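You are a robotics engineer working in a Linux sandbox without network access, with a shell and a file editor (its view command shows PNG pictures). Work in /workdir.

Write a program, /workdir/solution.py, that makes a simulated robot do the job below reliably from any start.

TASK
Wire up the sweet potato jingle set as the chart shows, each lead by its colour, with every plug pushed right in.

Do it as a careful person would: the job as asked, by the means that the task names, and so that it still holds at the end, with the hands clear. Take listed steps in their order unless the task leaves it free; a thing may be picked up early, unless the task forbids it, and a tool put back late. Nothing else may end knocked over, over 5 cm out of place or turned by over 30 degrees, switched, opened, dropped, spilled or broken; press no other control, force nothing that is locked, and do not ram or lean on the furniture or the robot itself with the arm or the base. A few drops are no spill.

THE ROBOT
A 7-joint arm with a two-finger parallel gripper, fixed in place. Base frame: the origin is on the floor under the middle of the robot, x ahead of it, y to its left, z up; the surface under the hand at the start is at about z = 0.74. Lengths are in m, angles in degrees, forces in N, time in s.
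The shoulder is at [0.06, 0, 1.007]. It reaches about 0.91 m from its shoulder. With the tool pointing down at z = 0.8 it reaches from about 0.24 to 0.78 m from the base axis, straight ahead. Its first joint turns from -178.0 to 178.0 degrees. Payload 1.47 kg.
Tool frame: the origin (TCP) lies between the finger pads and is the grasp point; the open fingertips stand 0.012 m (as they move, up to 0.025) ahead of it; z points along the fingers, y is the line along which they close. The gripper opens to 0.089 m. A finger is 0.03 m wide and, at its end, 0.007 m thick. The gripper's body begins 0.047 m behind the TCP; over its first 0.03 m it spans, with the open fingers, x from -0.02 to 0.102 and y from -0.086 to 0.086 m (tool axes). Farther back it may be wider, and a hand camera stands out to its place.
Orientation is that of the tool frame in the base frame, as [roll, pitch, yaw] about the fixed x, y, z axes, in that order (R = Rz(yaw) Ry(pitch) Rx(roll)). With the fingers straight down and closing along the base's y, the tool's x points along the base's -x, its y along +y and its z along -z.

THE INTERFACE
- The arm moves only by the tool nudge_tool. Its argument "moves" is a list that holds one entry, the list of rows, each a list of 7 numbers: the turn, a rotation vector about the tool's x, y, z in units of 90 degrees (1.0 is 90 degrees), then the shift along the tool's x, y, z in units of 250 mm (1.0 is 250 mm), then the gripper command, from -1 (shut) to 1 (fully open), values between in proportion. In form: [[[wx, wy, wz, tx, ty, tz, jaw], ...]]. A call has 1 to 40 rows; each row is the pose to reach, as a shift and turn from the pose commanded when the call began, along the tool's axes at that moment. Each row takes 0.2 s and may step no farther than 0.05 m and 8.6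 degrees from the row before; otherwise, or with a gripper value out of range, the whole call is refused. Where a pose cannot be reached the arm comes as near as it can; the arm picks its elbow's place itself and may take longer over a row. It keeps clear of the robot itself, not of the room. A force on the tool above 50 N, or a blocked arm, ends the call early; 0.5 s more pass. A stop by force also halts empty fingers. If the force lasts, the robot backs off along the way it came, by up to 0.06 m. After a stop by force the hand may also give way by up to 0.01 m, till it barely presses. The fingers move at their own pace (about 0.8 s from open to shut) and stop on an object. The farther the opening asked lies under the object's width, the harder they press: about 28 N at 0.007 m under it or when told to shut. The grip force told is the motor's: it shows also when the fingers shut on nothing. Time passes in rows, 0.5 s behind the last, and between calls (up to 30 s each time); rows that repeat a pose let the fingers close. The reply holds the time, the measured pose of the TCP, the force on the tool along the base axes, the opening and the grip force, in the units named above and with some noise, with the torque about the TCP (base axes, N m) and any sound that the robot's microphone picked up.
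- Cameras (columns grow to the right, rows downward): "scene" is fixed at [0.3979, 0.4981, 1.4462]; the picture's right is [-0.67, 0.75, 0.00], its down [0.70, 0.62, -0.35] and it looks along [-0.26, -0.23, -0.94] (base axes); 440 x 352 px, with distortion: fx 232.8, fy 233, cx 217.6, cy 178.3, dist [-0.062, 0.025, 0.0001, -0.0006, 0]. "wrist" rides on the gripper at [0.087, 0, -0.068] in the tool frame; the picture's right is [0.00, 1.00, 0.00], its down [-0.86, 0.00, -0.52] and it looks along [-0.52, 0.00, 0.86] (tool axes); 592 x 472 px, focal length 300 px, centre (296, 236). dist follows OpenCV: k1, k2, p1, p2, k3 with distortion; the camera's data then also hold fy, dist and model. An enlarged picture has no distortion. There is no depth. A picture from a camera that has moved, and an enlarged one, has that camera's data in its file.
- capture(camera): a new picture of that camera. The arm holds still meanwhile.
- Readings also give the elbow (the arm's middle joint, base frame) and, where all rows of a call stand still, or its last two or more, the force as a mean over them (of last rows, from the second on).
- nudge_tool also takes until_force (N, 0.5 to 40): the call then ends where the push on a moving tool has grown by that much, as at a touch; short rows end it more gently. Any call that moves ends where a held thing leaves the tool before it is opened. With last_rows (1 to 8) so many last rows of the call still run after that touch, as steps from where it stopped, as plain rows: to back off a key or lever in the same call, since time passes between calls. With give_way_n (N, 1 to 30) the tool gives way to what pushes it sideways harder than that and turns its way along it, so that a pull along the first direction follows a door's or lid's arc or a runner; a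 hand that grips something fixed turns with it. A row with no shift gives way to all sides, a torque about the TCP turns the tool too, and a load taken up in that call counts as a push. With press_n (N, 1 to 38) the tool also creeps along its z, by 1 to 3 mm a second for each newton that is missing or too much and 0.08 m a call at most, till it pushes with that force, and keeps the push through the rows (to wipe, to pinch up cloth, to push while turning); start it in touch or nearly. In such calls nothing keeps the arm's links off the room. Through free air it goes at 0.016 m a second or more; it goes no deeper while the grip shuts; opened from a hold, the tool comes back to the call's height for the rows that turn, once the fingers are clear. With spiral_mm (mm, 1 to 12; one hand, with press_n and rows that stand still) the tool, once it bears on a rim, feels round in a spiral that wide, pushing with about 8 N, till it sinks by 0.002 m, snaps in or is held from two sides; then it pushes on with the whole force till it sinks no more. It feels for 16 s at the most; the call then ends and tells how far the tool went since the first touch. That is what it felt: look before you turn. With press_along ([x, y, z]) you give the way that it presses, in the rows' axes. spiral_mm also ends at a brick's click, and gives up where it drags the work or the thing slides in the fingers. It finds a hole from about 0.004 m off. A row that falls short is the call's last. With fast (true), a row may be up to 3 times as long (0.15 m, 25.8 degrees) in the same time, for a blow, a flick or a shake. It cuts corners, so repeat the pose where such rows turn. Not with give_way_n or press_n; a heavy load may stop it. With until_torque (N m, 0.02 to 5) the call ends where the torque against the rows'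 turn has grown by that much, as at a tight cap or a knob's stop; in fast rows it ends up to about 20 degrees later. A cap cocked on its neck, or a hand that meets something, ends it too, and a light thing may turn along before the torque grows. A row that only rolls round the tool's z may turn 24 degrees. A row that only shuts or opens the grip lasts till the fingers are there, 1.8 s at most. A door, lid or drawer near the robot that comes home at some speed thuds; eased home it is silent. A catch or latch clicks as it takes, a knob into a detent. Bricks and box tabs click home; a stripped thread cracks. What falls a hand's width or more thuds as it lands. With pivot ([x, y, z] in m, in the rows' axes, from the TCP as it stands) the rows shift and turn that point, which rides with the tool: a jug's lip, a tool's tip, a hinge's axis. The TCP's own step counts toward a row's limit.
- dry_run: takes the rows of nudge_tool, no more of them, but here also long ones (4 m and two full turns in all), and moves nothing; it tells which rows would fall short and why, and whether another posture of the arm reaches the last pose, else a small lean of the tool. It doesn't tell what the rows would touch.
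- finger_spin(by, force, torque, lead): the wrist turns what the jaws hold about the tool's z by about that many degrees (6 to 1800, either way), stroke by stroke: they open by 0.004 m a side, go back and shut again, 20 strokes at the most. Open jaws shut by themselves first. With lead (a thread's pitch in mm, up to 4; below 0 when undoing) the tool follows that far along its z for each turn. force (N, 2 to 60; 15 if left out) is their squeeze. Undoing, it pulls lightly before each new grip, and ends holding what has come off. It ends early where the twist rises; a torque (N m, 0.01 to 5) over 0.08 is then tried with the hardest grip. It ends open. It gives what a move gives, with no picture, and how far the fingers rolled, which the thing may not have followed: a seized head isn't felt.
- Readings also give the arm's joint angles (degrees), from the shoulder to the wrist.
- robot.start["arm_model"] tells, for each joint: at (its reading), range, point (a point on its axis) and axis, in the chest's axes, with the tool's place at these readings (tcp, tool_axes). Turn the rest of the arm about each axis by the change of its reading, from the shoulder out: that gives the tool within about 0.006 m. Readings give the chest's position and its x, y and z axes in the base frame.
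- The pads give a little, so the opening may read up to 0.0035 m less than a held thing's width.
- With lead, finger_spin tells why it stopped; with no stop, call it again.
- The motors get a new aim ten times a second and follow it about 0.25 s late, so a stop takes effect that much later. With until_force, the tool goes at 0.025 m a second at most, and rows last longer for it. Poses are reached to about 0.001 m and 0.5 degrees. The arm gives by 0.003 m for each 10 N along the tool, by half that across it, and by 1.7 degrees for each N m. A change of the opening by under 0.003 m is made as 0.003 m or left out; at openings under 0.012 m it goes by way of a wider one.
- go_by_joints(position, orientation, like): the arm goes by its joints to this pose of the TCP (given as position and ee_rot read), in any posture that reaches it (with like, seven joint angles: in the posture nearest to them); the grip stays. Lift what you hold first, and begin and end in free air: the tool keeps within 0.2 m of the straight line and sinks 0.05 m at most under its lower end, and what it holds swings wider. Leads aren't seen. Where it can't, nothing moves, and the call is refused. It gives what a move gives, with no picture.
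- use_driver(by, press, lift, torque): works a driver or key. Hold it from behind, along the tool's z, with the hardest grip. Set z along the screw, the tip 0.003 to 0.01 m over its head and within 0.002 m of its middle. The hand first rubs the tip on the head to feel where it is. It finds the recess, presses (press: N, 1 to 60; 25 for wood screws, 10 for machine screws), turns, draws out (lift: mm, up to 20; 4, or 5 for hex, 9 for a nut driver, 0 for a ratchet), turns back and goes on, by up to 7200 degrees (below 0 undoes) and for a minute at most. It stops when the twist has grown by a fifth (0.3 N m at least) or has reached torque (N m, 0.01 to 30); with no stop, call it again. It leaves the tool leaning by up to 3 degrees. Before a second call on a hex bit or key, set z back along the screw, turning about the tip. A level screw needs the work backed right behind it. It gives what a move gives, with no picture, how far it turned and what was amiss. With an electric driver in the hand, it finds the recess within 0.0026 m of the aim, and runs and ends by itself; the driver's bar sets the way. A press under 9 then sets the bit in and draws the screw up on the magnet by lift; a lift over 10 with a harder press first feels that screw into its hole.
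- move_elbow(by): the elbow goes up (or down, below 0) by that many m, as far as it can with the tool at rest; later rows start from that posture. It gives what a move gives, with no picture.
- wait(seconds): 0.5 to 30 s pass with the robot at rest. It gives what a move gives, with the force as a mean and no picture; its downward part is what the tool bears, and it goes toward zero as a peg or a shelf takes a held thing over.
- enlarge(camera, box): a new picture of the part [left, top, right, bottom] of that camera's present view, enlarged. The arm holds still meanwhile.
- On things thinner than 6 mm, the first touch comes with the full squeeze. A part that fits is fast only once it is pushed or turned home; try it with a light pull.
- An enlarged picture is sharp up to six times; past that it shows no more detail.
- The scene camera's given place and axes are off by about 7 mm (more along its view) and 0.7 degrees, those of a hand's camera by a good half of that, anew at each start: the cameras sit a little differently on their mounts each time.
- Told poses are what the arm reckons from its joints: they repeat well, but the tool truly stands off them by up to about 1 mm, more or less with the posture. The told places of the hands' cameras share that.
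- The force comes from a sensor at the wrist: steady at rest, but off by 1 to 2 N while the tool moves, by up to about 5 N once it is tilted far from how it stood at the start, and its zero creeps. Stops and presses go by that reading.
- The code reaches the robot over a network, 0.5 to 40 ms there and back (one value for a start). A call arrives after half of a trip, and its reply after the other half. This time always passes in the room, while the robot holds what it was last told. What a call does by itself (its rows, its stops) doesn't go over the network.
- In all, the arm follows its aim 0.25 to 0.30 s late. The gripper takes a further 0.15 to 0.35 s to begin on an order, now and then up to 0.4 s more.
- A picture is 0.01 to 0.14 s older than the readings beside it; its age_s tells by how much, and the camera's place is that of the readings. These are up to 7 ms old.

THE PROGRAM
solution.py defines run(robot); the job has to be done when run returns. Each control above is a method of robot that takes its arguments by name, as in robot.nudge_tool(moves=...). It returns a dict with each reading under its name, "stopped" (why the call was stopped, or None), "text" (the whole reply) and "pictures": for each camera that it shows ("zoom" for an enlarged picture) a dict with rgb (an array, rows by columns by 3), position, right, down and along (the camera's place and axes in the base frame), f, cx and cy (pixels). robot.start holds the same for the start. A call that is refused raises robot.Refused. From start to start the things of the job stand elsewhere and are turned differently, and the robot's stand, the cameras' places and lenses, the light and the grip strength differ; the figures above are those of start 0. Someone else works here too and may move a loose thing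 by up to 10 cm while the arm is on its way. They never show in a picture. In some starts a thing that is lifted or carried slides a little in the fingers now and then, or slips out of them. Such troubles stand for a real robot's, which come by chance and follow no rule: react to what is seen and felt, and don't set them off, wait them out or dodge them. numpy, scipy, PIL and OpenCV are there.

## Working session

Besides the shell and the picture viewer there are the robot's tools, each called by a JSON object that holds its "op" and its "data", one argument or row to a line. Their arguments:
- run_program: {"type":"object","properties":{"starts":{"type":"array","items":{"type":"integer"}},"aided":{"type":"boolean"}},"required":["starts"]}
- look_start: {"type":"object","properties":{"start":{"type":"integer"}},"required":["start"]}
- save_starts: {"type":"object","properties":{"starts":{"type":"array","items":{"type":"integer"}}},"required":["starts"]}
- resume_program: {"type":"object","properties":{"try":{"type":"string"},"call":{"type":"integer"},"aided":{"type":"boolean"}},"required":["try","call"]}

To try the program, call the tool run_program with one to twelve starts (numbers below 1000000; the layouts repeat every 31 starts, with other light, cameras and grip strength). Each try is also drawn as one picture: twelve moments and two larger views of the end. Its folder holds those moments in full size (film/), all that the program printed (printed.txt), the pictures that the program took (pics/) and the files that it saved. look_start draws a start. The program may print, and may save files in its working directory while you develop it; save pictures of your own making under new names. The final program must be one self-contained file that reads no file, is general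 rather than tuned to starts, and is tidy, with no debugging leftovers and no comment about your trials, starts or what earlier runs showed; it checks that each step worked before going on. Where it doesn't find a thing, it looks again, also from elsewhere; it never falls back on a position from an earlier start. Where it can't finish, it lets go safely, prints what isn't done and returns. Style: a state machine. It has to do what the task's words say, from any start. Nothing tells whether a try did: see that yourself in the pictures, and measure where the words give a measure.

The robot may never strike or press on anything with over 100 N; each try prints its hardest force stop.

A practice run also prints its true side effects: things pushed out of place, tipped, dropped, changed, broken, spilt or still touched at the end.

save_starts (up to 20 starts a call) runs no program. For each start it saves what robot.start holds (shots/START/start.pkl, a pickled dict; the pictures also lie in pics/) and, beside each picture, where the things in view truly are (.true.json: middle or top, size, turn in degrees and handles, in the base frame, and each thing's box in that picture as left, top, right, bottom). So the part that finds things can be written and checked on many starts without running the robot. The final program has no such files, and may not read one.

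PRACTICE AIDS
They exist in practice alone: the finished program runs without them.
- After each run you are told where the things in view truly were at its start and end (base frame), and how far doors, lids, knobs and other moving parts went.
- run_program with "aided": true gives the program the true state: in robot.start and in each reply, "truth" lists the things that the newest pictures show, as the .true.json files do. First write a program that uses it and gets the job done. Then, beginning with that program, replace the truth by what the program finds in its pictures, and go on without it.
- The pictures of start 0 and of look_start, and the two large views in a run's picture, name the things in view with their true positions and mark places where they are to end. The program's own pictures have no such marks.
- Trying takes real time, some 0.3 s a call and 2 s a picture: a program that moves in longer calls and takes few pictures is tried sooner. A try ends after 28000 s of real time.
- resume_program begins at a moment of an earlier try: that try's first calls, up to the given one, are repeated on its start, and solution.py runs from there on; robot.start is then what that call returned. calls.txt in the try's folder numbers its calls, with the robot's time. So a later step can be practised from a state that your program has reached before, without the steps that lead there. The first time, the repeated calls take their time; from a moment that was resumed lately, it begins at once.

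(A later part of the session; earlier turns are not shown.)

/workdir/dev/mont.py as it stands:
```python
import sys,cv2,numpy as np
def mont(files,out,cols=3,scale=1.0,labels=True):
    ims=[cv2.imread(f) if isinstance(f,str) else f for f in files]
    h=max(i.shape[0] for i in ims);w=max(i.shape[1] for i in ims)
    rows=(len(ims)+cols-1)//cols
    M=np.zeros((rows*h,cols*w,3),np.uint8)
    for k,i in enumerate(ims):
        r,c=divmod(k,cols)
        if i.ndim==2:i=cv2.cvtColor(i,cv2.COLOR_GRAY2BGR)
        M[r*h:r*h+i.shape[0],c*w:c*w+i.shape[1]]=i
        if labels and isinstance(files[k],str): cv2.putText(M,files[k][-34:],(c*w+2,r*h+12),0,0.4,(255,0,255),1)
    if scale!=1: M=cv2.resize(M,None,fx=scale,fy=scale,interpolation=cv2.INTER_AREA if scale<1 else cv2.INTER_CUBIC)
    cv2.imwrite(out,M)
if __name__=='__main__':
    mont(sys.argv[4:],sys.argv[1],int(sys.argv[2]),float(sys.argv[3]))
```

```bash
cd /workdir; cat src/20_calibration.py src/30_units.py src/32_sockets.py
```

```text
# ---------------------------------------------------------------- the hand's camera

def edge_offsets(view, inside, edges, reach):
    """Finds model edges (point, direction, outward side) in a picture.

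    Gives the found pixel places, the outward normals there and which edges were found.
    """
    uv = view.project(edges[:, 0])
    along = view.project(edges[:, 0] + edges[:, 1] * 1e-3) - uv
    normals = along[:, ::-1] * [1, -1] / np.linalg.norm(along, axis=1, keepdims=True)
    outward = view.project(edges[:, 0] + edges[:, 2] * 1e-3) - uv
    normals *= np.sign((outward * normals).sum(1, keepdims=True))
    offsets = find_edges(inside, view.rgb, uv, normals, reach)
    found = np.isfinite(offsets)
    return (uv + normals * offsets[:, None])[found], normals[found], found


def finger_edges(view, opening):
    """Points on the outline of the two fingers, each with its direction and outward side."""
    wide = opening > 0.05
    tip, pad = (9.8 if wide else 22.7), opening * 500.0
    lines = [((15.9, pad + 3, tip), (15.9, pad + 6, tip), (0, 0, 1), 4),
             ((15.9, pad + 7, tip - 3), (15.9, pad + 7, tip - 11), (0, 1, 0), 6),
             ((9, pad, tip + 1), (-10, pad, tip + 1), (0, -1, 0), 8),
             ((-14.4, pad, tip - 6), (-14.4, pad, tip - 30), (0, -1, 0), 8),
             ((7.8, pad + 14, tip - 13), (7.8, pad + 14, tip - 25), (0, 1, 0), 8)]
    if not wide:
        lines.append(((7.8, pad + 8.3, tip - 8.9), (7.8, pad + 13, tip - 8.9), (0, 0, 1), 3))
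    edges = np.array([(point * 1e-3, np.subtract(end, start) / 20.0, side)
                      for start, end, side, count in lines for point in np.linspace(start, end, count)])
    edges = np.concatenate([edges, edges * [1, -1, 1]]) @ view.tool_axes.T
    edges[:, 0] += view.tcp
    return edges


def fit_mount(shots):
    """The camera's error from (view, opening) pairs, or None where the fingers don't show well."""
    spread = np.array([3.0, 3.0, 5.0, 0.3, 0.3, 0.3])
    models = [(view, finger_edges(view, opening)) for view, opening in shots]
    shifts = grid(np.arange(-10, 11), np.arange(-10, 11), np.arange(-16, 17, 1.5))
    score = 0.0
    for view, edges in models:
        view.set_mount(np.zeros(6))
        points = edges[:, 0] - (shifts @ view.axes.T * 1e-3)[:, None]
        score += (view.look_up("finger", points - edges[:, 2] * 0.001, 0.0)
                  - view.look_up("finger", points + edges[:, 2] * 0.001, 0.0)).sum(1)
    mount = np.r_[shifts[np.argmax(score)], 0.0, 0.0, 0.0]
    for reach in (10, 5, 3):
        seen = []
        for view, edges in models:
            view.set_mount(mount)
            uv, normals, found = edge_offsets(view, view.map("finger"), edges, reach)
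            seen.append((view, edges[found, 0], uv, normals))

        def misfit(trial):
            parts = []
            for view, points, uv, normals in seen:
                view.set_mount(trial)
                parts.append(((view.project(points) - uv) * normals).sum(1) * 2000.0 / view.f)
            return np.concatenate(parts + [trial / spread])

        result = least_squares(misfit, mount, loss="soft_l1", max_nfev=20)
        mount = result.x
    matched = (np.abs(result.fun[:-6]) < 3.0).sum()
    return mount if matched > 0.65 * sum(len(edges) for _, edges in models) else None


# ---------------------------------------------------------------- units and chart

class Plan:
    """A square of the table as seen from above, in cells of that size."""

    def __init__(self, centre, half, cell):
        self.corner, self.cell = at_height(centre, 0.0) - [half, half, 0.0], cell
        steps = np.arange(0.0, 2 * half, cell)
        self.points = self.corner + grid(steps, steps, [0.0]).reshape(len(steps), -1, 3)

    def layers(self, views, name, z):
        """The named map of each view at height z; NaN where the view doesn't show the place."""
        points = self.points + UP * z
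        return np.array([np.where(view.behind_fingers(points), np.nan, view.look_up(name, points))
                         for view in views], np.float32)

    def best(self, score):
        return self.points.reshape(-1, 3)[np.argmax(score)]

    def distance(self, point):
        return np.linalg.norm((self.points - point)[..., :2], axis=-1)

    def offsets(self, reach, heading):
        """How far ahead and to the left each cell of a stencil lies."""
        steps = np.arange(-round(reach / self.cell), round(reach / self.cell) + 1) * self.cell
        local = grid(steps, steps, [0.0]).reshape(len(steps), -1, 3) @ frame(heading)
        return local[..., 0], local[..., 1]


def mean_under(image, stencil):
    return cv2.filter2D(image, -1, np.float32(stencil / stencil.sum()), borderType=cv2.BORDER_CONSTANT)


def mean_seen(layers):
    return np.float32(np.nansum(layers, 0) / np.maximum(np.isfinite(layers).sum(0), 1))


def middle_of_leads(view, plan):
    """The middle of the leads that show on the table, or None where fewer than two do."""
    on_table = cv2.blur(mean_seen(plan.layers([view], "table", TABLE_Z)), (21, 21)) > 0.7
    weights = [mean_seen(plan.layers([view], colour, LYING_Z)) * on_table for colour in COLOURS]
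    middles = [np.tensordot(weight, plan.points, 2) / weight.sum() for weight in weights if weight.sum() > 50]
    middle_of_leads.dbg = [round(weight.sum()) for weight in weights]  #dev
    return np.mean(middles, 0) if len(middles) > 1 else None


@dataclass
class Unit:
    """A box of the set. face is the middle of its socket row; heading leads into that face."""
    name: str
    colour: str
    width: float
    lean: float
    rings: tuple
    face: np.ndarray = None
    heading: float = 0.0

    def socket(self, index=0):
        """The mouth of a socket, counted from the left."""
        return self.face + way(self.heading + 90) * ((len(self.rings) - 1) / 2 - index) * SOCKET_PITCH

    def local(self, points):
        return (np.asarray(points) - at_height(self.face, TABLE_Z)) @ frame(self.heading)

    def covers(self, points, margin=0.0):
        local = self.local(points)
        return ((np.abs(local[..., 0] - UNIT_DEPTH / 2) < UNIT_DEPTH / 2 + margin)
                & (np.abs(local[..., 1]) < self.width / 2 + margin))


def jingle_set():
    """The units in the order in which the set stands, from the left."""
    return [Unit("battery", "black", 0.07, 0.0, (BARREL_RING,)),
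            Unit("sensor", "white", 0.05, 9.0, (JACK_RING,)),
            Unit("player", "white", 0.195, 3.0, (BARREL_RING, JACK_RING, JACK_RING, BARREL_RING)),
            Unit("speaker", "black", 0.07, 10.0, (JACK_RING,)),
            Unit("lantern", "brown", 0.07, 14.0, (BARREL_RING,))]


def footprint_score(plan, free, stuff, width, heading):
    """How well each cell suits as the middle of the face of a box with bare table around it."""
    ahead, left = plan.offsets(np.hypot(width / 2, 0.05) + 0.02, heading)
    beyond = np.maximum(np.abs(left) - width / 2, -ahead)
    inside = ramp(beyond, 0.002, -0.002) * (ahead < 0.05)
    rim = ramp(beyond, -0.002, 0.002) * (beyond < 0.018) * (ahead < 0.022)
    score = mean_under(stuff, inside) * mean_under(free, rim * (ahead < 0))
    for end in (left > width / 2 - 0.02, left < 0.02 - width / 2):
        score *= mean_under(free, rim * end * (ahead > 0)) * mean_under(1 - free, inside * end * (ahead < 0.02))
    return np.sqrt(np.maximum(score, 0.0))


def row_beside(player, plan, scores):
    """The best places of the other units in a row with the player, and their summed score."""
    units, local = jingle_set(), player.local(plan.points)
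    found, total = {"player": player}, 0.0
    for side, wing in ((1, units[1::-1]), (-1, units[3:])):
        edge = player.width / 2
        for unit in wing:
            gap = side * local[..., 1] - edge - unit.width / 2
            score = scores[unit.name] * ((np.abs(local[..., 0]) < 0.05) & (gap > 0.02) & (gap < 0.16))
            if score.max() < 0.2:
                break
            unit.face, unit.heading = plan.best(score) + UP * SOCKET_Z, player.heading
            found[unit.name], total = unit, total + score.max()
            edge = side * player.local(unit.face)[1] + unit.width / 2
    return found, total


def find_units(views, bearing):
    """Rough places of the units by their footprints; those that don't show are left out."""
    plan = Plan(way(bearing) * 0.6, 0.56, 0.004)
    levels = TABLE_Z + np.array([0.005, 0.02, 0.035])
    free = np.nan_to_num(np.concatenate([plan.layers(views, "table", z) for z in levels[:2]])).max(0)
    stuff = {colour: (1 - free) * mean_seen(np.concatenate([plan.layers(views, colour, z) for z in levels]))
             for colour in ("white", "black", "brown")}
    best, best_total = {}, 0.0
    for heading in bearing + np.arange(-45, 46, 3):
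        scores = {unit.name: footprint_score(plan, free, stuff[unit.colour], unit.width, heading)
                  for unit in jingle_set()}
        left_over = scores["player"]
        while left_over.max() > 0.2:
            player = jingle_set()[2]
            player.face, player.heading = plan.best(left_over) + UP * SOCKET_Z, float(heading)
            found, total = row_beside(player, plan, scores)
            if total + 2 * left_over.max() > best_total:
                best, best_total = found, total + 2 * left_over.max()
            left_over = left_over * (plan.distance(player.face) > 0.08)
    return best


def face_image(view, name, centre, heading, across, heights):
    """The named map on an upright plane through centre: one row for each height above it."""
    points = centre + heights[:, None, None] * UP + across[:, None] * way(heading + 90)
    return view.look_up(name, points), points


def find_ring(view, centre, heading, radius, reach, surround=0.01):
    """The mouth of the socket near centre, or None: a dark spot in a lighter ring on a plain face."""
    cell = 0.0002
    steps = np.arange(-reach - surround, reach + surround, cell)
    grey, points = face_image(view, "grey", centre, heading, steps, steps)
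    light = cv2.GaussianBlur(np.log(np.nan_to_num(grey) + 0.1), (0, 0), 1.0)
    middle = cv2.GaussianBlur(light, (0, 0), radius / cell / 3)
    rises = np.array([ndimage.shift(light, way(angle)[:2] * (radius - 0.0001) / cell, order=1, mode="nearest")
                      - middle for angle in range(0, 360, 20)])
    distance = np.linalg.norm(grid(*[np.arange(-surround, surround + cell / 2, cell)] * 2), axis=1)
    around = ((distance > radius + 0.0012) & (distance < surround)).reshape(2 * round(surround / cell) + 1, -1)
    clutter = mean_under(np.abs(light - middle), around) + 0.005
    score = np.minimum(np.sort(rises, 0)[2], 0.5) / clutter * (np.abs(points - centre).max(2) < reach)
    find_ring.dbg = score.max(), clutter.ravel()[np.argmax(score)], (score * (np.linalg.norm(points - points.reshape(-1, 3)[np.argmax(score)], axis=2) > .004)).max()  #dev
    if score.max() < 7.0:
        return None
    near = np.linalg.norm(points - points.reshape(-1, 3)[np.argmax(score)], axis=2) < 0.002
    strength = rises.mean(0) * near
    weight = np.maximum(strength - 0.85 * strength.max(), 0.0)
    return view.on_level(view.project(np.tensordot(weight, points, 2) / weight.sum()), SOCKET_Z)


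def face_heading(view, unit):
    """The heading at which the edges and the lettering of a face lie most nearly level."""
    across = np.arange(0.005 - unit.width / 2, unit.width / 2 - 0.005, 0.0005)
    heights = np.arange(-0.04, 0.035, 0.00025)
    headings = unit.heading + np.arange(-12, 12.1, 0.25)
    sharpness = []
    for heading in headings:
        grey, _ = face_image(view, "grey", unit.face, heading, across, heights)
        lead, _ = face_image(view, "lead", unit.face, heading, across, heights)
        plain = cv2.dilate(np.nan_to_num(lead), np.ones((13, 5))) < 0.6
        sharpness.append((np.nansum(np.gradient(grey, axis=0) * plain, 1) ** 2).sum())
    return float(headings[np.argmax(ndimage.gaussian_filter1d(sharpness, 2.0))])


def refine_unit(view, unit, reach=0.022):
    """Sets the unit's face and heading from a near view of its sockets; tells whether they showed."""
    mouths = {index: find_ring(view, unit.socket(index), unit.heading, radius, reach)
              for index, radius in enumerate(unit.rings)}
    mouths = {index: mouth for index, mouth in mouths.items() if mouth is not None}
    if len(mouths) < min(len(unit.rings), 3):
        return False
    if len(mouths) > 1:
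        pitch = np.polyfit(list(mouths), np.array(list(mouths.values())), 1)[0]
        unit.pitch = np.linalg.norm(pitch)  #dev
        if abs(np.linalg.norm(pitch) - SOCKET_PITCH) > 0.002:
            return False
        unit.heading = heading_of(pitch) + 90.0
    shifts = np.array([mouth - unit.socket(index) for index, mouth in mouths.items()])
    unit.face = unit.face + shifts.mean(0)
    if len(mouths) == 1:
        unit.heading = face_heading(view, unit)
    return np.ptp(shifts, axis=0).max() < 0.003


def read_chart(view, player):
    """The colours of the chart's lines from the top down, or None where they don't all show."""
    across, heights = np.arange(-0.16, 0.16, 0.002), np.arange(-0.1, 0.22, 0.002)
    lines = []
    for colour in COLOURS:
        image, _ = face_image(view, colour, player.face + way(player.heading) * 0.19, player.heading,
                              across, heights)
        bars = cv2.morphologyEx(cv2.dilate(np.nan_to_num(image), np.ones((7, 1))), cv2.MORPH_OPEN, np.ones((1, 35)))
        labels, count = ndimage.label(bars > 0.12)
        if count == 0:
            return None
        strongest = 1 + np.argmax(ndimage.sum(bars, labels, range(1, count + 1)))
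        lines.append((*ndimage.center_of_mass(labels == strongest), colour))
    rows, columns, colours = zip(*sorted(lines, reverse=True))
    gaps = -np.diff(rows)
    return colours if gaps.min() > max(8, 0.5 * gaps.max()) and np.ptp(columns) < 30 else None
```

```bash
cd /workdir && cat src/40_plugs.py; cat dev/build.py dev/ev.py dev/ov.py; ls dev runs
```

```text
# ---------------------------------------------------------------- plugs

@dataclass
class Plug:
    """A plug's body: its middle, and its axes (along the pin, left, up)."""
    colour: str
    centre: np.ndarray
    axes: np.ndarray

    @property
    def heading(self):
        return heading_of(self.axes[:, 0])

    def along(self, distance):
        return self.centre + self.axes[:, 0] * distance

    def changed(self, change):
        """The plug shifted (mm) and turned (degrees) in its own axes."""
        return Plug(self.colour, self.centre + self.axes @ change[:3] * 1e-3,
                    self.axes @ Rotation.from_rotvec(change[3:6], degrees=True).as_matrix())

    def turned_round(self):
        return Plug(self.colour, self.centre, self.axes * [-1, -1, 1])

    def resting(self):
        """The plug at the height at which it touches the table."""
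        body = np.abs(self.axes[2]) @ (BODY_HALF - BODY_ROUND) + BODY_ROUND
        ends = 0.0015 - self.axes[2, 0] * np.array([BODY_HALF[0] + PIN_LENGTH[self.colour], SLEEVE_END - 0.01])
        return Plug(self.colour, at_height(self.centre, TABLE_Z + max(body, *ends)), self.axes)

    def seen_from(self, origin, axes):
        return Plug(self.colour, (self.centre - origin) @ axes, axes.T @ self.axes)

    def placed_at(self, origin, axes):
        return Plug(self.colour, origin + axes @ self.centre, axes @ self.axes)

    def distance(self, points):
        """How far points lie outside the body and its sleeve."""
        local = (points - self.centre) @ self.axes
        body = np.linalg.norm(np.maximum(np.abs(local) - BODY_HALF + BODY_ROUND, 0.0), axis=-1) - BODY_ROUND
        x = np.clip(local[..., 0], SLEEVE_END - 0.01, 0.0)
        sleeve = np.linalg.norm(local - x[..., None] * [1, 0, 0], axis=-1) - sleeve_radius(x)
        return np.minimum(body, sleeve)

    def outline(self, camera):
        """Points of the outline seen from the camera, each with its direction and outward side."""
        eye, core, edges = (camera - self.centre) @ self.axes, BODY_HALF - BODY_ROUND, []
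        corners = grid(*[(-1, 1)] * 3) * core

        def outward(point, direction):
            normal = np.cross(direction, eye - point)
            return normal / np.linalg.norm(normal)

        for direction in np.concatenate([np.eye(3), -np.eye(3)]):
            if abs(direction @ eye) > 0.93 * np.linalg.norm(eye):
                continue
            middles = corners * (direction == 0)
            middle = max(middles, key=lambda m: ((m - middles) @ outward(m, direction)).min())
            side = outward(middle, direction)
            edges += [(middle + direction * core * share + side * BODY_ROUND, direction, side)
                      for share in np.linspace(-1, 1, 7)]
            if direction[0]:
                edges += [([x, 0, 0] + side * sleeve_radius(x), direction, side)
                          for x in np.linspace(SLEEVE_END + 0.001, -0.017, 4)]
        aside = outward(0.0, np.eye(3)[0])
        ahead = -outward(0.0, aside)
        for angle in (20, 45, 135, 155, 170, -170, -155, -135, -45, -20):
            side = way(angle)[:2] @ [ahead, aside]
            edges.append((corners[np.argmax(corners @ side)] + side * BODY_ROUND, outward(0.0, side), side))
        edges = np.array(edges) @ self.axes.T
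        edges[:, 0] += self.centre
        beside = edges[:, 0] + edges[:, 2] * 0.0008
        sight = (beside - camera) / np.linalg.norm(beside - camera, axis=1, keepdims=True)
        clear = self.distance(beside[:, None] + sight[:, None] * np.linspace(-0.03, 0.03, 31)[:, None])
        return edges[clear.min(1) > 0.0003]


def sleeve_radius(x):
    return np.interp(x, [SLEEVE_END - 0.002, SLEEVE_END, -BODY_HALF[0]], [0.002, 0.00275, 0.0042])


def spot_plugs(plan, image, colour):
    """Plugs that lie on the table in a plan of one colour, the clearest first."""
    best, headings = np.zeros_like(image), np.zeros_like(image)
    for heading in range(0, 360, 10):
        ahead, left = plan.offsets(0.034, heading)
        aside = np.abs(left)
        body = mean_under(image, (np.abs(ahead) < 0.0135) & (aside < 0.007))
        flanks = mean_under(image, (np.abs(ahead + 0.004) < 0.017) & (np.abs(aside - 0.011) < 0.003))
        nose = mean_under(image, (np.abs(ahead - 0.02) < 0.004) & (aside < 0.005))
        sleeve = mean_under(image, (np.abs(ahead + 0.023) < 0.007) & (aside < 0.002))
        score = body ** 2 * (1 - 0.7 * flanks) * (1 - 0.8 * nose) * (0.5 + 0.5 * sleeve)
        headings[score > best] = heading
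        best = np.maximum(best, score)
    plugs = []
    while best.max() > 0.16 and len(plugs) < 4:
        centre = plan.best(best) + UP * LYING_Z
        plugs.append(Plug(colour, centre, frame(headings.ravel()[np.argmax(best)])))
        plugs[-1].score = best.max()  #dev
        best *= plugs[-1].distance(plan.points + UP * LYING_Z) > 0.004
    return plugs


def fit_plug(view, guess, spread):
    """The plug fitted to its outline in the view, and the share of that outline that was found.

    spread tells how far it may well be from the guess (mm and degrees, in its own axes).
    """
    change, spread = np.zeros(7), np.r_[spread, 0.1]
    for reach in (0.005, 0.003, 0.0015, 0.001):
        plug = guess.changed(change)
        edges = plug.outline(view.position)
        pixels = max(2.0, round(reach * view.f / np.linalg.norm(plug.centre - view.position)))
        uv, normals, found = edge_offsets(view, view.map(plug.colour), edges, pixels)
        across = np.cross(view.rays(uv + normals[:, ::-1] * [-1, 1]), view.rays(uv))
        across /= np.linalg.norm(across, axis=1, keepdims=True)
        marks = (edges[found, 0] - plug.centre) @ plug.axes

        def gaps(trial):
            moved = guess.changed(trial)
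            return ((moved.centre + marks @ moved.axes.T - view.position) * across).sum(1) * 1e3 + trial[6]

        change = least_squares(lambda trial: np.r_[gaps(trial) / (250 * reach), trial / spread], change,
                               loss="soft_l1", max_nfev=15).x
    fit_plug.dbg = change, 0  #dev
    return guess.changed(change), (np.abs(gaps(change)) < 0.5).sum() / len(edges)


def fit_lying(view, guess):
    """A plug that rests on the table, flat or tipped or rolled by its cable, and how well it fits."""
    level = Plug(guess.colour, guess.centre, frame(guess.heading))
    flat, fits = fit_plug(view, level.resting(), FLAT_SPREAD), []
    if flat[1] > 0.9:
        return flat
    for roll, tip in grid((-15, 15), (-10, 5, 20)):
        plug, _ = fit_plug(view, level.changed(np.array([0, 0, 0, roll, tip, 0])).resting(), TIPPED_SPREAD)
        fits.append(fit_plug(view, plug.resting(), TIPPED_SPREAD))
    tipped = max(fits, key=lambda fit: fit[1])
    return tipped if tipped[1] > flat[1] + 0.1 else flat


def fit_held(view, guess):
    """A plug between the fingers, slid and tipped till its ends match the view, and how well they do."""
    ahead = np.cross(guess.axes[:, 1], view.position - guess.centre)
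    ahead /= np.linalg.norm(ahead)
    changes = grid(np.arange(-9, 9.1, 0.25), np.arange(-30, 31, 1.5))
    axes = guess.axes @ Rotation.from_euler("y", changes[:, 1:], degrees=True).as_matrix()

    def edge(x, asides, z, beyond, outward):
        marks = grid([x], np.r_[asides, np.negative(asides)], [z]) * 1e-3
        points = guess.centre + changes[:, :1, None] * guess.axes[:, 0] * 1e-3 + marks @ axes.transpose(0, 2, 1)
        inner, outer = (np.mean([view.look_up(guess.colour, points + ahead * (beyond + side * step) * 1e-3, 0.0)
                                 for step in (0.2, 0.5, 1.0)], (0, 2)) for side in (-outward, outward))
        return np.maximum(inner - outer, 0.0)

    (length, _, height), radius = (BODY_HALF - BODY_ROUND) * 1e3, BODY_ROUND * 1e3
    nose, rear = edge(length, (1, 3), height, radius, 1), edge(-length, (4.0, 4.5), -height, -radius, -1)
    sleeve = edge(SLEEVE_END * 1e3, np.arange(1.6, 3.2, 0.25), 0.0, -0.9, -2)
    unchanged = (changes[:, 1] == 0) * np.where(np.abs(changes[:, 0]) < 1.6, 0.8, 0.3)
    score = nose * (rear / 2 + 2 * sleeve + unchanged)
    slide, tip = changes[np.argmax(score)]
    fit_plug.dbg = np.r_[slide, -tip, np.array([nose, rear, sleeve])[:, np.argmax(score)]], 0  #dev
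    return guess.changed(np.array([slide, 0, 0, 0, tip, 0])), score.max()
"""build.py final | dev [extra.py]"""
import glob,sys,re
src=''.join(open(f).read() for f in sorted(glob.glob('/workdir/src/[0-9]*.py')))
if sys.argv[1]=='final': src=''.join(l for l in src.splitlines(True) if not l.rstrip().endswith('#dev'))
else: src+=''.join('\n'+open(f).read() for f in sys.argv[2:])+open('/workdir/dev/wrap.py').read()
compile(src,'solution.py','exec'); open('/workdir/solution.py','w').write(src); print(len(src.splitlines()),'lines')
"""one line for each attempt"""
import sys,re
for d in sys.argv[1:]:
    if d.startswith('-'): continue
    print('##',d); L=open(d+'/log.txt').read().split('\n'); out=[]; cur=None; pic=''
    for i,l in enumerate(L):
        m=re.match(r'   \[pic k(\d+)',l)
        if m: pic=m.group(1)
        if l.startswith('== '):
            s=l[3:]
            if s=='choose': cur=[]; out.append(cur)
            elif cur is not None and s in('inspect','tug'): cur.append('k'+pic)
            if cur is not None and s in('leave','tug','put_down','withdraw','reseat','review','finish'): cur.append(s.upper())
            continue
        if cur is None: continue
        w=l.split()
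        if l.startswith('> '):
            q=re.search(r' q(\S+)',l).group(1).lstrip('0'); e=re.search(r'err (\S+) (\S+) (\S+)',l); e='(%s %s)'%(e.group(1),e.group(3)) if e else ''
            ch=re.search(r'ch \[ *(\S+)',l).group(1)
            cur.append({'top':'%s top%s %s/%s'%(w[2],q,w[-2].split('.')[0],w[-1].split('.')[0]),'hover':'hov'+q+e,'held':'h'+q+':'+ch+e,'seat':'seat'+q+':'+w[-1]}[w[1]])
        elif l.startswith('stance'): cur.append(w[1][:4])
        elif l.startswith('! ring'): cur.append('ring'+re.sub(r'\s+',' ',l.split(']',1)[1]).replace(' 0. ]',']').replace('[ ','[').strip())
        elif re.match('! (touch|spiral|pushed)',l):
            v=[x.split() for x in re.findall(r'\[([^]]*)\]',l)]; cur.append('%s%s/%sN%s'%(w[1][0].upper(),v[0][0],v[2][0].rstrip('.'),'*' if w[-1]=='True' else ''))
        elif l.startswith('! tug'): cur.append(' '.join(w[2:5])+' c'+re.search(r'cost (\S+)',l).group(1))
        elif l.startswith('! aside'): cur.append('as%s,%s'%(w[2],w[3]))
        elif l.startswith('!!'): cur.append(l[3:])
        elif 'Error' in l: cur.append(l)
        elif l.startswith('  #'):
            if 'until_force=7 stopped' in l: cur.append('DRAG'+w[0])
            if 'out of reach' in l or 'short' in l: cur.append('REACH'+w[0])
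            if 'leaves' in l or ' left ' in l or 'thud' in l: cur.append('DROP'+w[0])
    for c in out:
        s=' '.join(c)
        s=s.replace("turn PUT_DOWN","turn*")
        if s and ('-a' in sys.argv or re.search('[A-Z]{3}|S-|Error',s) or '*' not in s): print(s)
"""ov.py out cols scale run:index,index ... : stitched overviews"""
import sys,glob,cv2,numpy as np
sys.path.insert(0,'/workdir/dev')
from mont import mont
ims=[]
for a in sys.argv[4:]:
    d,ix=a.split(':'); F=sorted(glob.glob('/workdir/runs/%s/k*_t.png'%d)); P=list(zip(F[::2],F[1::2]))
    if ix=='all': S=P
    else: S=[[p for p in P if int(p[1].split('/k')[-1][:3])<=int(i[1:])][-1] if i[0]=='k' else P[int(i)] for i in ix.split(',')]
    for l,r in S:
        im=np.hstack([cv2.imread(l)[:,:548],cv2.imread(r)[:,44:]])[60:].copy(); cv2.putText(im,d[4:]+' '+r.split('/')[-1][:4],(5,400),0,1.1,(255,0,255),2); ims.append(im)
mont(ims,sys.argv[1],int(sys.argv[2]),float(sys.argv[3]))
dev:
ba.py
base.py
bp.py
build.py
ev.py
fing.py
geo.py
geo2.py
lg.sh
mont.py
ov.py
t_bias.py
t_cal.py
t_held.py
t_model.py
t_plug.py
t_sock.py
t_tilt.py
t_units.py
util.py
wrap.py
x_push.py
x_survey.py

runs:
002_start1
004_start0
005_start0
006_start0
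007_start0
008_start0
009_start0
009_start1
009_start2
009_start3
009_start4
009_start5
009_start6
009_start7
010_start0
010_start14
010_start15
010_start18
010_start2
010_start20
010_start27
010_start29
010_start30
010_start5
010_start7
010_start9
011_start1
011_start10
011_start13
011_start25
011_start27
011_start29
011_start3
011_start4
011_start6
011_start7
012_start0
012_start1
012_start6
013_start0
013_start1
013_start6
014_start0
015_start0
016_start0
016_start1
016_start2
016_start29
016_start3
016_start7
017_start10
017_start13
017_start15
017_start2
017_start20
017_start25
017_start27
017_start7
```

View /workdir/start0/pics/000_scene.png

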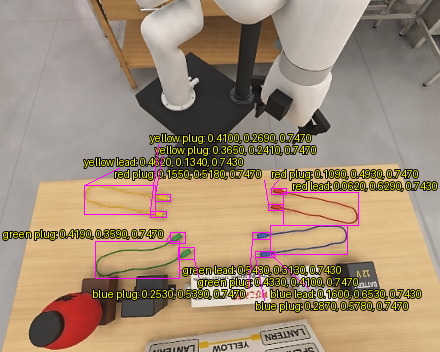

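```bash
cd /workdir && python3 dev/ev.py -a runs/017_start15 runs/017_start27 | cut -c1-220; python3 dev/ov.py /tmp/m.png 3 0.55 017_start15:0,1,2,3,4,5,6,7,8,9,10,-1; cat dev/wrap.py dev/util.py
```

```text
## runs/017_start15
k011 green top1.00 0/0 play hov1.00(0.1 -0.1) h2.08:0.5(0.5 -0.5) ring[0.5 0.4] T-8.4/1N P0.7/-15N* seat1.00:-0.5
k017 green top1.00 0/0 sens hov.94(0.5 -0.1) turn*
k021 green top1.00 0/0 sens hov1.00(-0.3 -0.1) h2.11:0.5(0.3 0.2) ring[0.9 0.3] T-11.8/0N S-3.4/-0N P0.3/-8N* seat1.00:-0.1
k027 blue top1.00 0/0 spea hov1.00(-0.2 -0.1) h1.82:1.(1.0 0.3) ring[0.2 0.4] T-8.5/1N P0.6/-14N* seat1.00:0.3
k033 blue top1.00 0/0 play hov1.00(-0.3 -0.1) h1.79:0.8(0.5 -0.4) ring[0.3 -0.2] T-8.7/1N P0.9/-15N* seat1.00:-0.2
k039 yellow top1.00 2/79 play hov1.00(0.8 -0.1) h2.10:0.5(0.9 -0.2) ring[0.2 -0.6] T-6.7/-1N P1.2/-20N* seat1.00:-0.6
k045 yellow top1.00 7/109 lant hov1.00(0.3 -0.1) h1.95:0.5(0.9 -0.9) ring[-0.1 0.2] T-6.2/-1N P1.8/-17N* seat1.00:-1.0
k051 red top1.00 11/59 batt hov1.00(0.1 -0.1) h2.34:0.5(0.5 -0.2) ring[0.6 0.6] T-6.4/-0N P0.1/-15N* seat1.00:0.2
k057 TUG red False 57 c3 as4.5,0.74 PUT_DOWN
k060 TUG red False 63 c3 as-3.5,0.80 PUT_DOWN
k063 TUG red False 57 c3 as4.0,0.73 PUT_DOWN
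k066 TUG red False 59 c5 as4.5,0.73 PUT_DOWN
k069 TUG red False 58 c9 as2.0,0.80 PUT_DOWN
k072 TUG red False 58 c0 as9.0,0.70 PUT_DOWN
k075 TUG red False 59 c0 as10.5,0.62 PUT_DOWN
k078 TUG red False 59 c3 as10.5,0.63 PUT_DOWN
k081 TUG red False 58 c4 as8.0,0.73 PUT_DOWN
REVIEW seat1.00:-0.7 seat1.00:0.5 seat1.00:-0.0 seat.92:-0.2 seat1.00:0.4 seat.00:1.0 seat1.00:0.2 seat1.00:0.7 FINISH
## runs/017_start27
k011 blue top1.00 0/0 play hov1.00(0.4 -0.1) h1.77:0.(0.3 0.0) ring[-1.4 -0.3] T-9.4/-0N P0.9/-14N* seat1.00:-0.7
k017 blue top1.00 0/0 spea hov1.00(0.4 -0.1) h1.78:0.2(1.1 0.4) ring[0.1 -0.1] T-7.7/3N P-1.1/-11N* seat1.00:0.9
k023 green top1.00 0/0 play hov1.00(-0.1 -0.1) h2.05:0.5(0.4 -0.5) ring[-1.5 0.2] T-8.7/0N P0.8/-39N h2.14:-1.(1.9 -0.4) seat1.00:1.8 RESEAT P3.7/-39N h2.04:-3.(2.3 -1.6) seat1.00:2.2 RESEAT P2.7/-39N h2.00:-3.(1.7 -0.6)
k046 green top.87 0/45 sens hov.85(0.7 -0.1) turn* DRAG#354
k050 green top1.00 27/80 LEAVE
k053 red top1.00 0/0 batt hov1.00(0.2 -0.1) h1.94:0.2(0.0 -0.1) ring[-1.7 0.1] T-6.5/-1N P1.2/-16N* seat1.00:-0.2
k059 red top1.00 0/0 play hov1.00(0.2 -0.1) h2.37:0.(0.2 -0.2) ring[-0.5 0.7] T-7.4/-0N S-3.7/-0N P-1.5/-15N* seat1.00:1.3
k065 yellow top1.00 0/0 play hov1.00(-0.6 -0.1) h1.95:0.5(0.2 -0.6) ring[-1.4 -0.9] T-6.4/-0N P0.6/-16N* seat1.00:-0.1
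k071 yellow top1.00 0/157 lant hov1.00(-0.2 -0.1) DRAG#481 PUT_DOWN
DROP#488 k075 green top1.00 0/0 sens hov.94(0.2 -0.1) turn*
k079 yellow top1.00 0/0 lant hov1.00(0.4 -0.1) h2.21:0.5(0.4 0.0) ringNone T-4.4/0N P0.7/-9N* seat1.00:-0.3
k085 green top1.00 0/5 sens hov.94(-0.2 -0.1) turn*
k089 green top1.00 0/0 sens hov.94(0.1 -1.1) turn*
k093 green top1.00 0/0 sens hov1.00(1.0 -1.1) h1.41:0.(1.3 -1.0) ring[-0.9 0.2] T-8.3/1N P1.7/-20N* seat1.00:-0.9
REVIEW seat1.00:0.1 seat1.00:1.2 seat1.00:-0.7 seat1.00:-1.0 seat1.00:2.9 seat1.00:1.8 seat1.00:-1.3 seat1.00:-0.8 FINISH


# ================================================================ development wrapper
import pickle, time, traceback
np.set_printoptions(precision=4, suppress=True, linewidth=250, legacy='1.25')
DEV = dict(n=0, pics=0, truth=None, t0=time.time())
def note(*a):
    with open("log.txt", "a") as f: print(*a, file=f)
def keep(name, view=None, **extra):
    p = dict(DEV["pic"] if view is None else view.picture); p.update(extra)
    if view is not None: p.update(mount=view.mount, gain=view.gain)
    DEV["pics"] += 1; name = "k%03d_%s" % (DEV["pics"], name)
    cv2.imwrite(name + ".png", p.pop("rgb")[:, :, ::-1]); pickle.dump(p, open(name + ".pkl", "wb")); note("   [pic", name + "]")
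def truth_plugs(colour):
    return [(np.array(t["centre"]), t["yaw"] + 90, t.get("tilt")) for t in DEV["truth"] or [] if t["name"] == colour + " plug" and "yaw" in t]
def report(tag, plug, found, *more):
    T = truth_plugs(plug.colour); a = angles_of(plug.axes); e = ""
    if T:
        c, h, tilt = min(T, key=lambda t: np.linalg.norm(t[0] - plug.centre))
        e = "err %.1f %.1f %.1f h%.1f tilt%s" % (*(plug.along((PIN_LENGTH[plug.colour] - .0095) / 2) - c) @ frame(h) * 1e3, wrap(a[0] - h), tilt)
    note(">", tag, plug.colour, plug.centre, "a %.0f %.1f %.0f" % tuple(a), "q%.2f" % found, "ch", fit_plug.dbg[0].round(1), e, *more)
class Spy:
    def __init__(s, r): s.r = r; s.start = r.start; s.Refused = r.Refused; s.last = r.start
    def __getattr__(s, name):
        def call(**kw):
            DEV["n"] += 1
            r = getattr(s.r, name)(**kw)
            if name in ("capture", "enlarge"):
                DEV["truth"] = r.get("truth")
                for p in r["pictures"].values(): p.update(truth=r.get("truth"), width=s.last["width"]); DEV["pic"] = p
            elif name == "dry_run": note("  #%d dry" % DEV["n"], {k: v for k, v in r.items() if k != "pictures"})
            else:
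                s.last = r; a = angles_of(Rotation.from_euler("xyz", r["ee_rot"], degrees=True).as_matrix() * FLIP)
                note("  #%d t%.0f/%.0f" % (DEV["n"], r["t"], time.time() - DEV["t0"]), "%.4f %.4f %.4f" % tuple(r["position"]), "a %.0f %.0f %.0f" % tuple(a), "F %.0f %.0f %.0f" % tuple(np.array(r["force"]) @ frame(a[0])),
                     "w%.1f" % (r["width"] * 1e3), "q", *[round(q) for q in r["joint angles"]], *["%s=%s" % (k, v) for k, v in kw.items() if k not in ("moves", "press_along")], r["stopped"] or "",
                     *[l for l in r["text"].split("\n") if "sound" in l or "heard" in l or "short" in l])
            return r
        return call
_run = run
def run(robot):
    try: _run(Spy(robot))
    except Exception:
        note(traceback.format_exc()); print(traceback.format_exc()[-400:])
import glob,pickle,json,os,sys,numpy as np,cv2
sys.path.insert(0,'/workdir/dev')
from mont import mont
np.set_printoptions(precision=2,suppress=True,linewidth=200)
def lib(g,upto=99):
    for f in sorted(glob.glob('/workdir/src/[0-9]*.py')):
        if int(os.path.basename(f)[:2])<=upto: exec(compile(open(f).read(),f,'exec'),g)
def pk(f): return pickle.load(open(f,'rb'))
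def pic(f):
    f=f.rsplit('.',1)[0]; p=json.load(open(f+'.json')); p['rgb']=cv2.imread(f+'.png')[:,:,::-1].copy(); return p
def kp(f):
    f=sorted(glob.glob(f.rsplit('.p',1)[0]+'.pkl'))[0][:-4]; p=pk(f+'.pkl'); p['rgb']=cv2.imread(f+'.png')[:,:,::-1].copy(); p['file']=f; return p
def note(*a): pass
def keep(*a,**k): pass
def bgr(v,k=1): return np.clip(v.rgb[:,:,::-1]*k,0,255).astype(np.uint8).copy()
```

View /tmp/m.png

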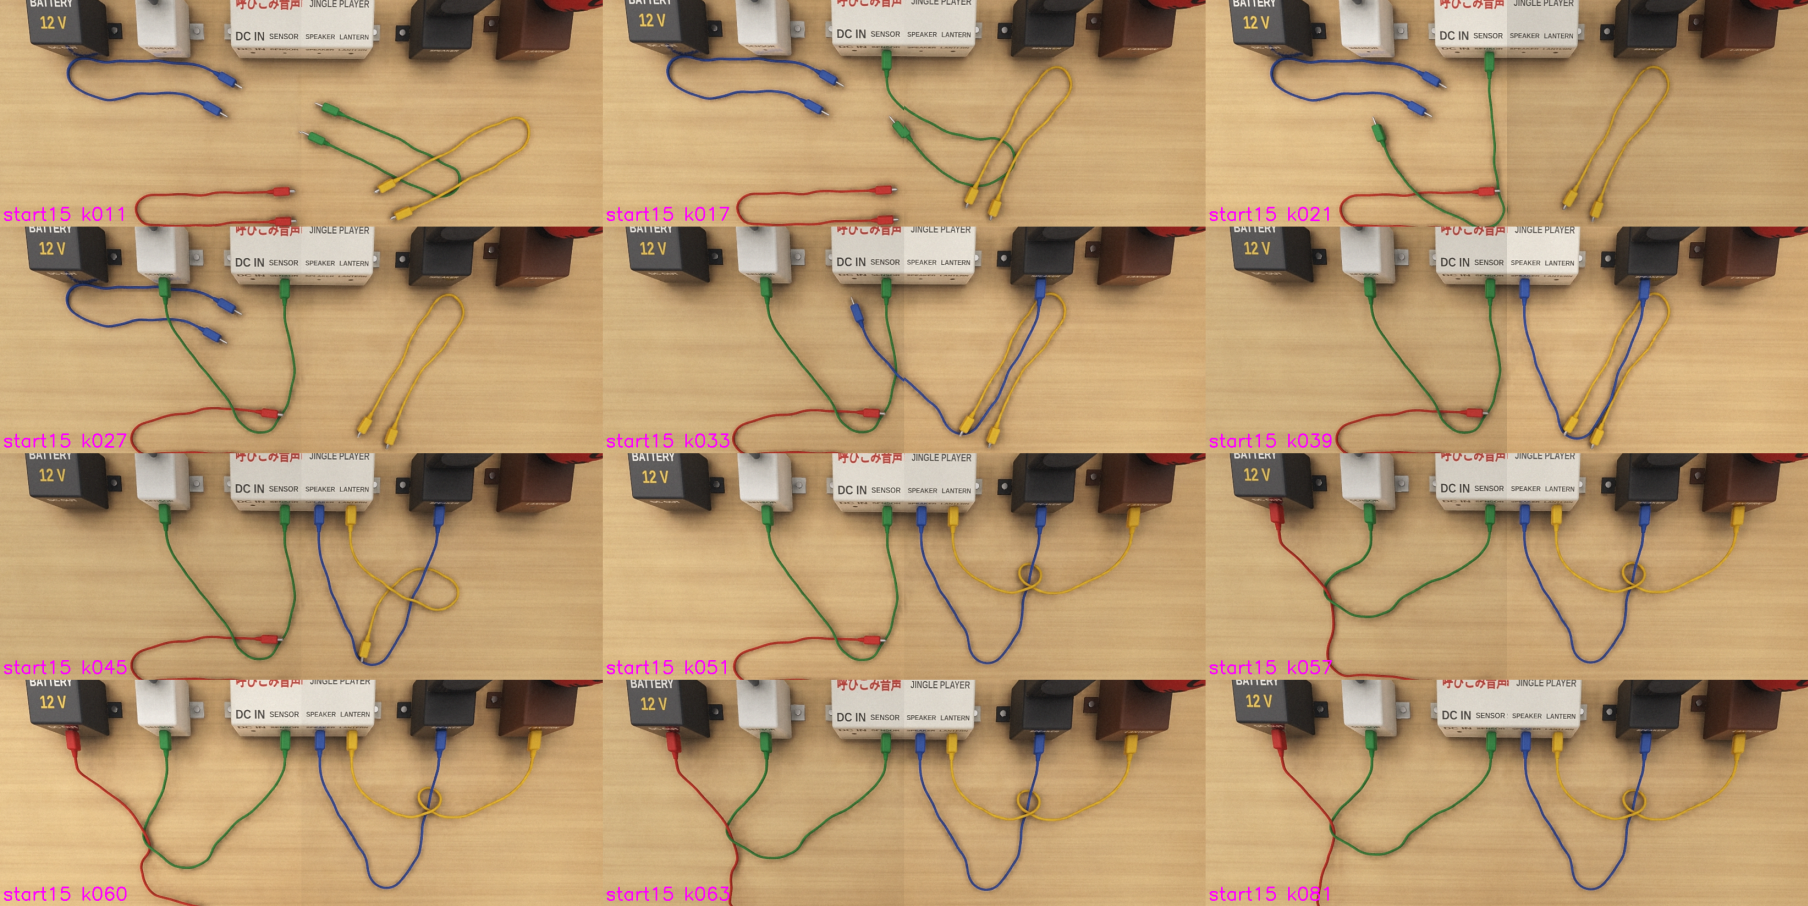

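```bash
cd /workdir && grep -n "stopped" runs/017_start7/log.txt | grep -v "until_force=5" | cut -c1-200; n=$(grep -n "stopped" runs/017_start7/log.txt | grep -v "until_force" | head -1 | cut -d: -f1); sed -n "$((n-32)),$((n+8))p" runs/017_start7/log.txt | cut -c1-170; echo; n=$(grep -n "#481" runs/017_start27/log.txt | cut -d: -f1); sed -n "$((n-6)),$((n+14))p" runs/017_start27/log.txt | cut -c1-170
```

```text
263:  #167 t354/575 0.3199 0.4925 0.7950 a 45 3 -1 F -1 -0 0 w14.0 q 62 28 1 110 -3 39 -160 press_n=10 spiral_mm=5 stopped in row 4: it sank and bears again, or is held from two sides; the commanded p
517:  #327 t668/1023 0.3481 0.2161 0.8465 a 125 0 -1 F 1 -3 -1 w3.5 q 22 -10 15 150 4 39 88 until_force=7 stopped in row 3: the force on the tool changed by as much as was asked; the commanded pose no
523:  #331 t678/1063 0.3497 0.2209 0.9345 a 126 1 -1 F 0 0 0 w76.8 q 22 -20 14 142 7 56 86 stopped in row 4: the force on the tool passed its limit at 57 N (the readings are from after the stop); the 
609:  #385 t796/1267 0.2250 0.5859 0.7977 a 46 7 -1 F -1 1 -1 w14.0 q 82 35 -7 100 -1 40 -149 press_n=10 spiral_mm=5 stopped in row 4: it sank and bears again, or is held from two sides; the commanded
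option yellow player [0.3092 0.2878 0.747 ] 160 s0.92 0.0 48.0 True (45.19317420440705, 3.0, 8.0) effort 4.1
option yellow lantern [0.3017 0.3358 0.747 ] 170 s0.81 0.0 0.0 True (45.39728959717519, 14.0, 0.0) effort 1.8
option red player [0.1757 0.3058 0.747 ] -70 s0.92 0.0 0.0 True (405.19317420440706, 3.0, 0.0) effort 1.3
option red battery [0.2687 0.3148 0.747 ] -80 s0.76 0.0 18.0 True (405.1472895971752, 0.0, 0.0) effort 3.2
== inspect
  #150 t316/517 0.1651 0.2755 0.9450 a -111 -30 0 F -0 0 0 w88.9 q 64 -64 7 176 11 38 -8 
   [pic k030_top_red]
> top red [0.1748 0.3052 0.7469] a -70 -0.0 -0 q1.00 ch [-0.3  0.2  0.  -0.   0.   0.4 -0. ] err -0.3 -0.1 -0.1 h0.4 tilt90 0.0 0.0
stance player (405.19317420440706, 3.0, 0.0)
== grasp
  #152 t319/519 0.1731 0.3109 0.8703 a -70 3 -0 F -0 -0 0 w28.1 q 67 -17 4 151 -1 49 -39 
  #153 t320/520 0.1725 0.3116 0.8127 a -70 3 0 F 0 -0 0 w28.1 q 66 -8 5 154 -2 36 -38 
   [pic k031_hov_red]
> hover red [0.1752 0.3047 0.7469] a -70 0.0 0 q1.00 ch [ 0.6  0.2  0.   0.  -0.   0.   0. ] err 0.3 0.1 -0.1 h0.4 tilt90
  #155 t321/521 0.1721 0.3104 0.7849 a -70 3 0 F -0 -1 0 w28.1 q 65 -3 6 156 -3 30 -37 
  #156 t324/523 0.1730 0.3111 0.7678 a -70 3 0 F -0 -0 -0 w28.1 q 65 1 6 156 -4 26 -36 until_force=5 
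  #157 t326/524 0.1730 0.3111 0.7679 a -70 3 0 F -0 -0 -0 w14.0 q 65 1 6 156 -4 26 -36 
== carry
  #158 t327/527 0.1735 0.3116 0.7876 a -70 3 0 F -0 -0 -0 w14.0 q 65 -3 6 155 -3 30 -37 until_force=7 
  #159 t330/532 0.1731 0.3107 0.8448 a -70 3 0 F -0 0 -0 w14.0 q 65 -14 6 153 -1 43 -39 until_force=7 
  #160 t337/548 0.2670 0.4388 0.8447 a 45 3 -0 F 0 0 -0 w14.0 q 66 11 0 126 -2 40 -159 until_force=7 
  #161 t340/554 0.3038 0.4748 0.8207 a 45 3 0 F 0 0 -0 w14.0 q 63 21 0 116 -1 40 -161 until_force=7 
  #162 t342/557 0.3065 0.4780 0.7942 a 45 3 -0 F 0 0 0 w14.0 q 63 25 0 115 -2 37 -160 until_force=7 
== aim
  #163 t342/558 0.3065 0.4781 0.7947 a 45 3 -0 F 0 0 0 w14.0 q 63 25 0 115 -2 37 -160 
   [pic k032_held_red]
> held red [0.3115 0.4832 0.7736] a 45 -0.2 -0 q2.09 ch [ 0.8 -0.   1.   0.9  0.4] err 1.2 0.5 -0.4 h0.2 tilt90
! ring [10.6  0.  -0. ] [1.1 0.7 0. ]
== enter
  #165 t344/562 0.3143 0.4873 0.7947 a 46 3 0 F -0 -0 -0 w14.0 q 62 27 1 112 -2 38 -162 until_force=5 
  #166 t346/564 0.3182 0.4909 0.7942 a 45 3 -0 F -0 1 -0 w14.0 q 62 28 0 111 -2 39 -161 until_force=5 stopped in row 6: the force on the tool changed by as much as was as
! touch [-7.1 -0.  -0.8] [-0. -0. -0.] [-0.  0. -0.] False
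  #167 t354/575 0.3199 0.4925 0.7950 a 45 3 -1 F -1 -0 0 w14.0 q 62 28 1 110 -3 39 -160 press_n=10 spiral_mm=5 stopped in row 4: it sank and bears again, or is held from 
! spiral [-4.7 -0.2 -0. ] [-0. -0. -0.] [-1. -0.  0.] False
== push
  #168 t355/577 0.3201 0.4925 0.7951 a 45 3 -0 F -9 -1 5 w14.0 q 61 28 2 110 -2 40 -161 
  #169 t356/578 0.3200 0.4927 0.7948 a 45 3 -0 F -14 -2 7 w14.0 q 61 28 1 110 -3 39 -161 
  #170 t357/579 0.3208 0.4933 0.7949 a 45 2 0 F -16 -3 8 w14.0 q 61 28 2 110 -2 40 -161 
  #171 t358/581 0.3228 0.4955 0.7949 a 45 3 0 F -14 -1 7 w14.0 q 61 29 2 109 -3 40 -161  heard: snap
! pushed [-0.6  0.3 -0.1] [ 0. -0.  0.] [-14.  -2.   7.] True
  #172 t359/581 0.3227 0.4954 0.7947 a 45 3 0 F -5 -0 2 w14.0 q 61 28 2 110 -3 39 -161 

  #476 t789/1302 0.4190 0.3290 0.7742 a 100 14 0 F 0 1 -0 w27.6 q 56 20 -16 129 38 29 88 until_force=5 
  #477 t791/1305 0.4186 0.3282 0.7732 a 100 14 0 F -0 0 -0 w27.6 q 56 20 -16 129 38 29 89 until_force=5 
  #478 t793/1312 0.4186 0.3281 0.7723 a 100 14 0 F 1 0 0 w14.0 q 56 20 -16 129 38 29 89 
== carry
  #479 t794/1320 0.4183 0.3273 0.7926 a 100 14 0 F 0 0 -1 w14.0 q 57 17 -17 130 35 31 92 until_force=7 
  #480 t797/1336 0.4185 0.3286 0.8453 a 100 14 0 F 1 0 -1 w14.0 q 58 10 -20 129 26 37 99 until_force=7 
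  #481 t805/1391 0.5750 0.2479 0.8444 a 58 13 0 F 2 4 -1 w14.0 q 52 24 -30 113 31 39 124 until_force=7 stopped in row 11: the force on the tool changed by as much as was 
== put_down
! put [0.5749 0.2482 0.747 ] [0.5749 0.2482 0.845 ] (57.90000000000002, 13.1, 0.0)
  #482 t807/1401 0.5737 0.2487 0.8646 a 58 13 -0 F 2 6 -2 w14.0 q 53 22 -32 112 29 41 126 until_force=7 
  #483 t808/1411 0.5757 0.2466 0.8454 a 58 13 0 F 2 5 -1 w14.0 q 51 24 -30 113 32 39 124 until_force=7 
  #484 t809/1415 0.5763 0.2484 0.8450 a 58 13 -0 F 2 4 -1 w14.0 q 52 25 -30 112 31 39 124 until_force=7 
  #485 t813/1440 0.5763 0.2482 0.7759 a 58 13 -0 F 1 3 1 w14.0 q 48 32 -24 113 39 31 118 until_force=5 stopped in row 19: the force on the tool changed by as much as was 
== let_go
  #486 t815/1446 0.5774 0.2458 0.7746 a 58 13 -0 F 1 3 -0 w28.1 q 47 32 -24 113 39 31 117 
  #487 t816/1452 0.5762 0.2463 0.8453 a 58 13 -0 F 1 3 -1 w28.1 q 51 24 -30 113 30 38 124 
== choose
  #488 t818/1457 0.5765 0.2457 0.9906 a 58 13 -0 F -0 0 -1 w88.9 q 54 13 -34 103 17 57 135  heard: thud
  #489 t824/1460 0.2607 0.3313 1.1580 a -135 -24 0 F -0 -1 -1 w88.9 q 85 -36 -15 123 -20 71 30 
   [pic k074_t]
   [pic k075_t]
```

```bash
cd /workdir && python3 dev/ev.py -a runs/017_start7 | cut -c1-200; python3 dev/ov.py /tmp/m.png 3 0.55 017_start7:all
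```

```text
## runs/017_start7
k011 blue top1.00 0/0 play hov.94(0.4 -0.1) h1.96:0.2(1.2 -0.2) ring[0. -0.2] T-7.1/3N P1./-12N* seat1.00:-0.7
k017 blue top1.00 0/0 spea hov1.00(-0.1 -0.1) h1.78:0.5(1.6 -0.2) ring[-0.2 0.3] T-10.7/-0N P1.3/-11N* seat1.00:-0.7
k023 green top1.00 0/0 play hov1.00(-0.1 -0.1) h2.17:0.8(1.2 -0.6) ring[0.8 0.2] T-9.2/0N P-0.3/-16N* seat1.00:0.6
k029 red top1.00 0/0 play hov1.00(0.3 -0.1) h2.09:0.8(1.2 -0.4) ring[1.1 0.7] T-7.1/-0N S-4.7/-1N P-0.6/-14N* seat1.00:1.2
k035 red top1.00 0/5 batt hov1.00(0.7 -0.1) LEAVE
k039 yellow top1.00 0/0 lant hov1.00(-0.0 -0.1) h1.87:0.5(1.2 -0.4) ring[0.9 -0.2] T-4.8/2N P-0.2/-9N* seat1.00:1.2
k045 yellow top1.00 0/0 play hov1.00(0.7 -0.1) h2.10:0.5(0.3 0.3) ring[0.1 -0.8] T-6.9/-1N P0.7/-20N* seat1.00:-0.2
k051 TUG red True 100 c1 as-0.5,0.81 PUT_DOWN
k054 red top1.00 0/0 batt hov1.00(-0.3 -0.1) h2.08:1.2(1.0 -0.2) ring[-0. -0.1] T-6.8/-1N P1./-17N* seat1.00:-0.5
k060 TUG green True 100 c16 as2.0,0.79 PUT_DOWN DRAG#327
DROP#331 k063 green top.80 58/257 LEAVE
k066 TUG green True 15 c46 as-12.0,0.00
k069 TUG green True 15 c60 as0.0,0.75 PUT_DOWN
k072 green top.97 0/0 sens hov.98(2.1 -0.8) h1.51:-0.8(1.1 -0.3) ring[0.8 0.] T-12.5/0N S-6.1/-1N P0.7/-21N* seat1.00:-0.2
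REVIEW seat1.00:1.5 seat1.00:-0.2 seat1.00:0.1 seat1.00:0.4 seat1.00:1.7 seat1.00:1.6 seat1.00:0.1 seat.98:-0.1 FINISH
```

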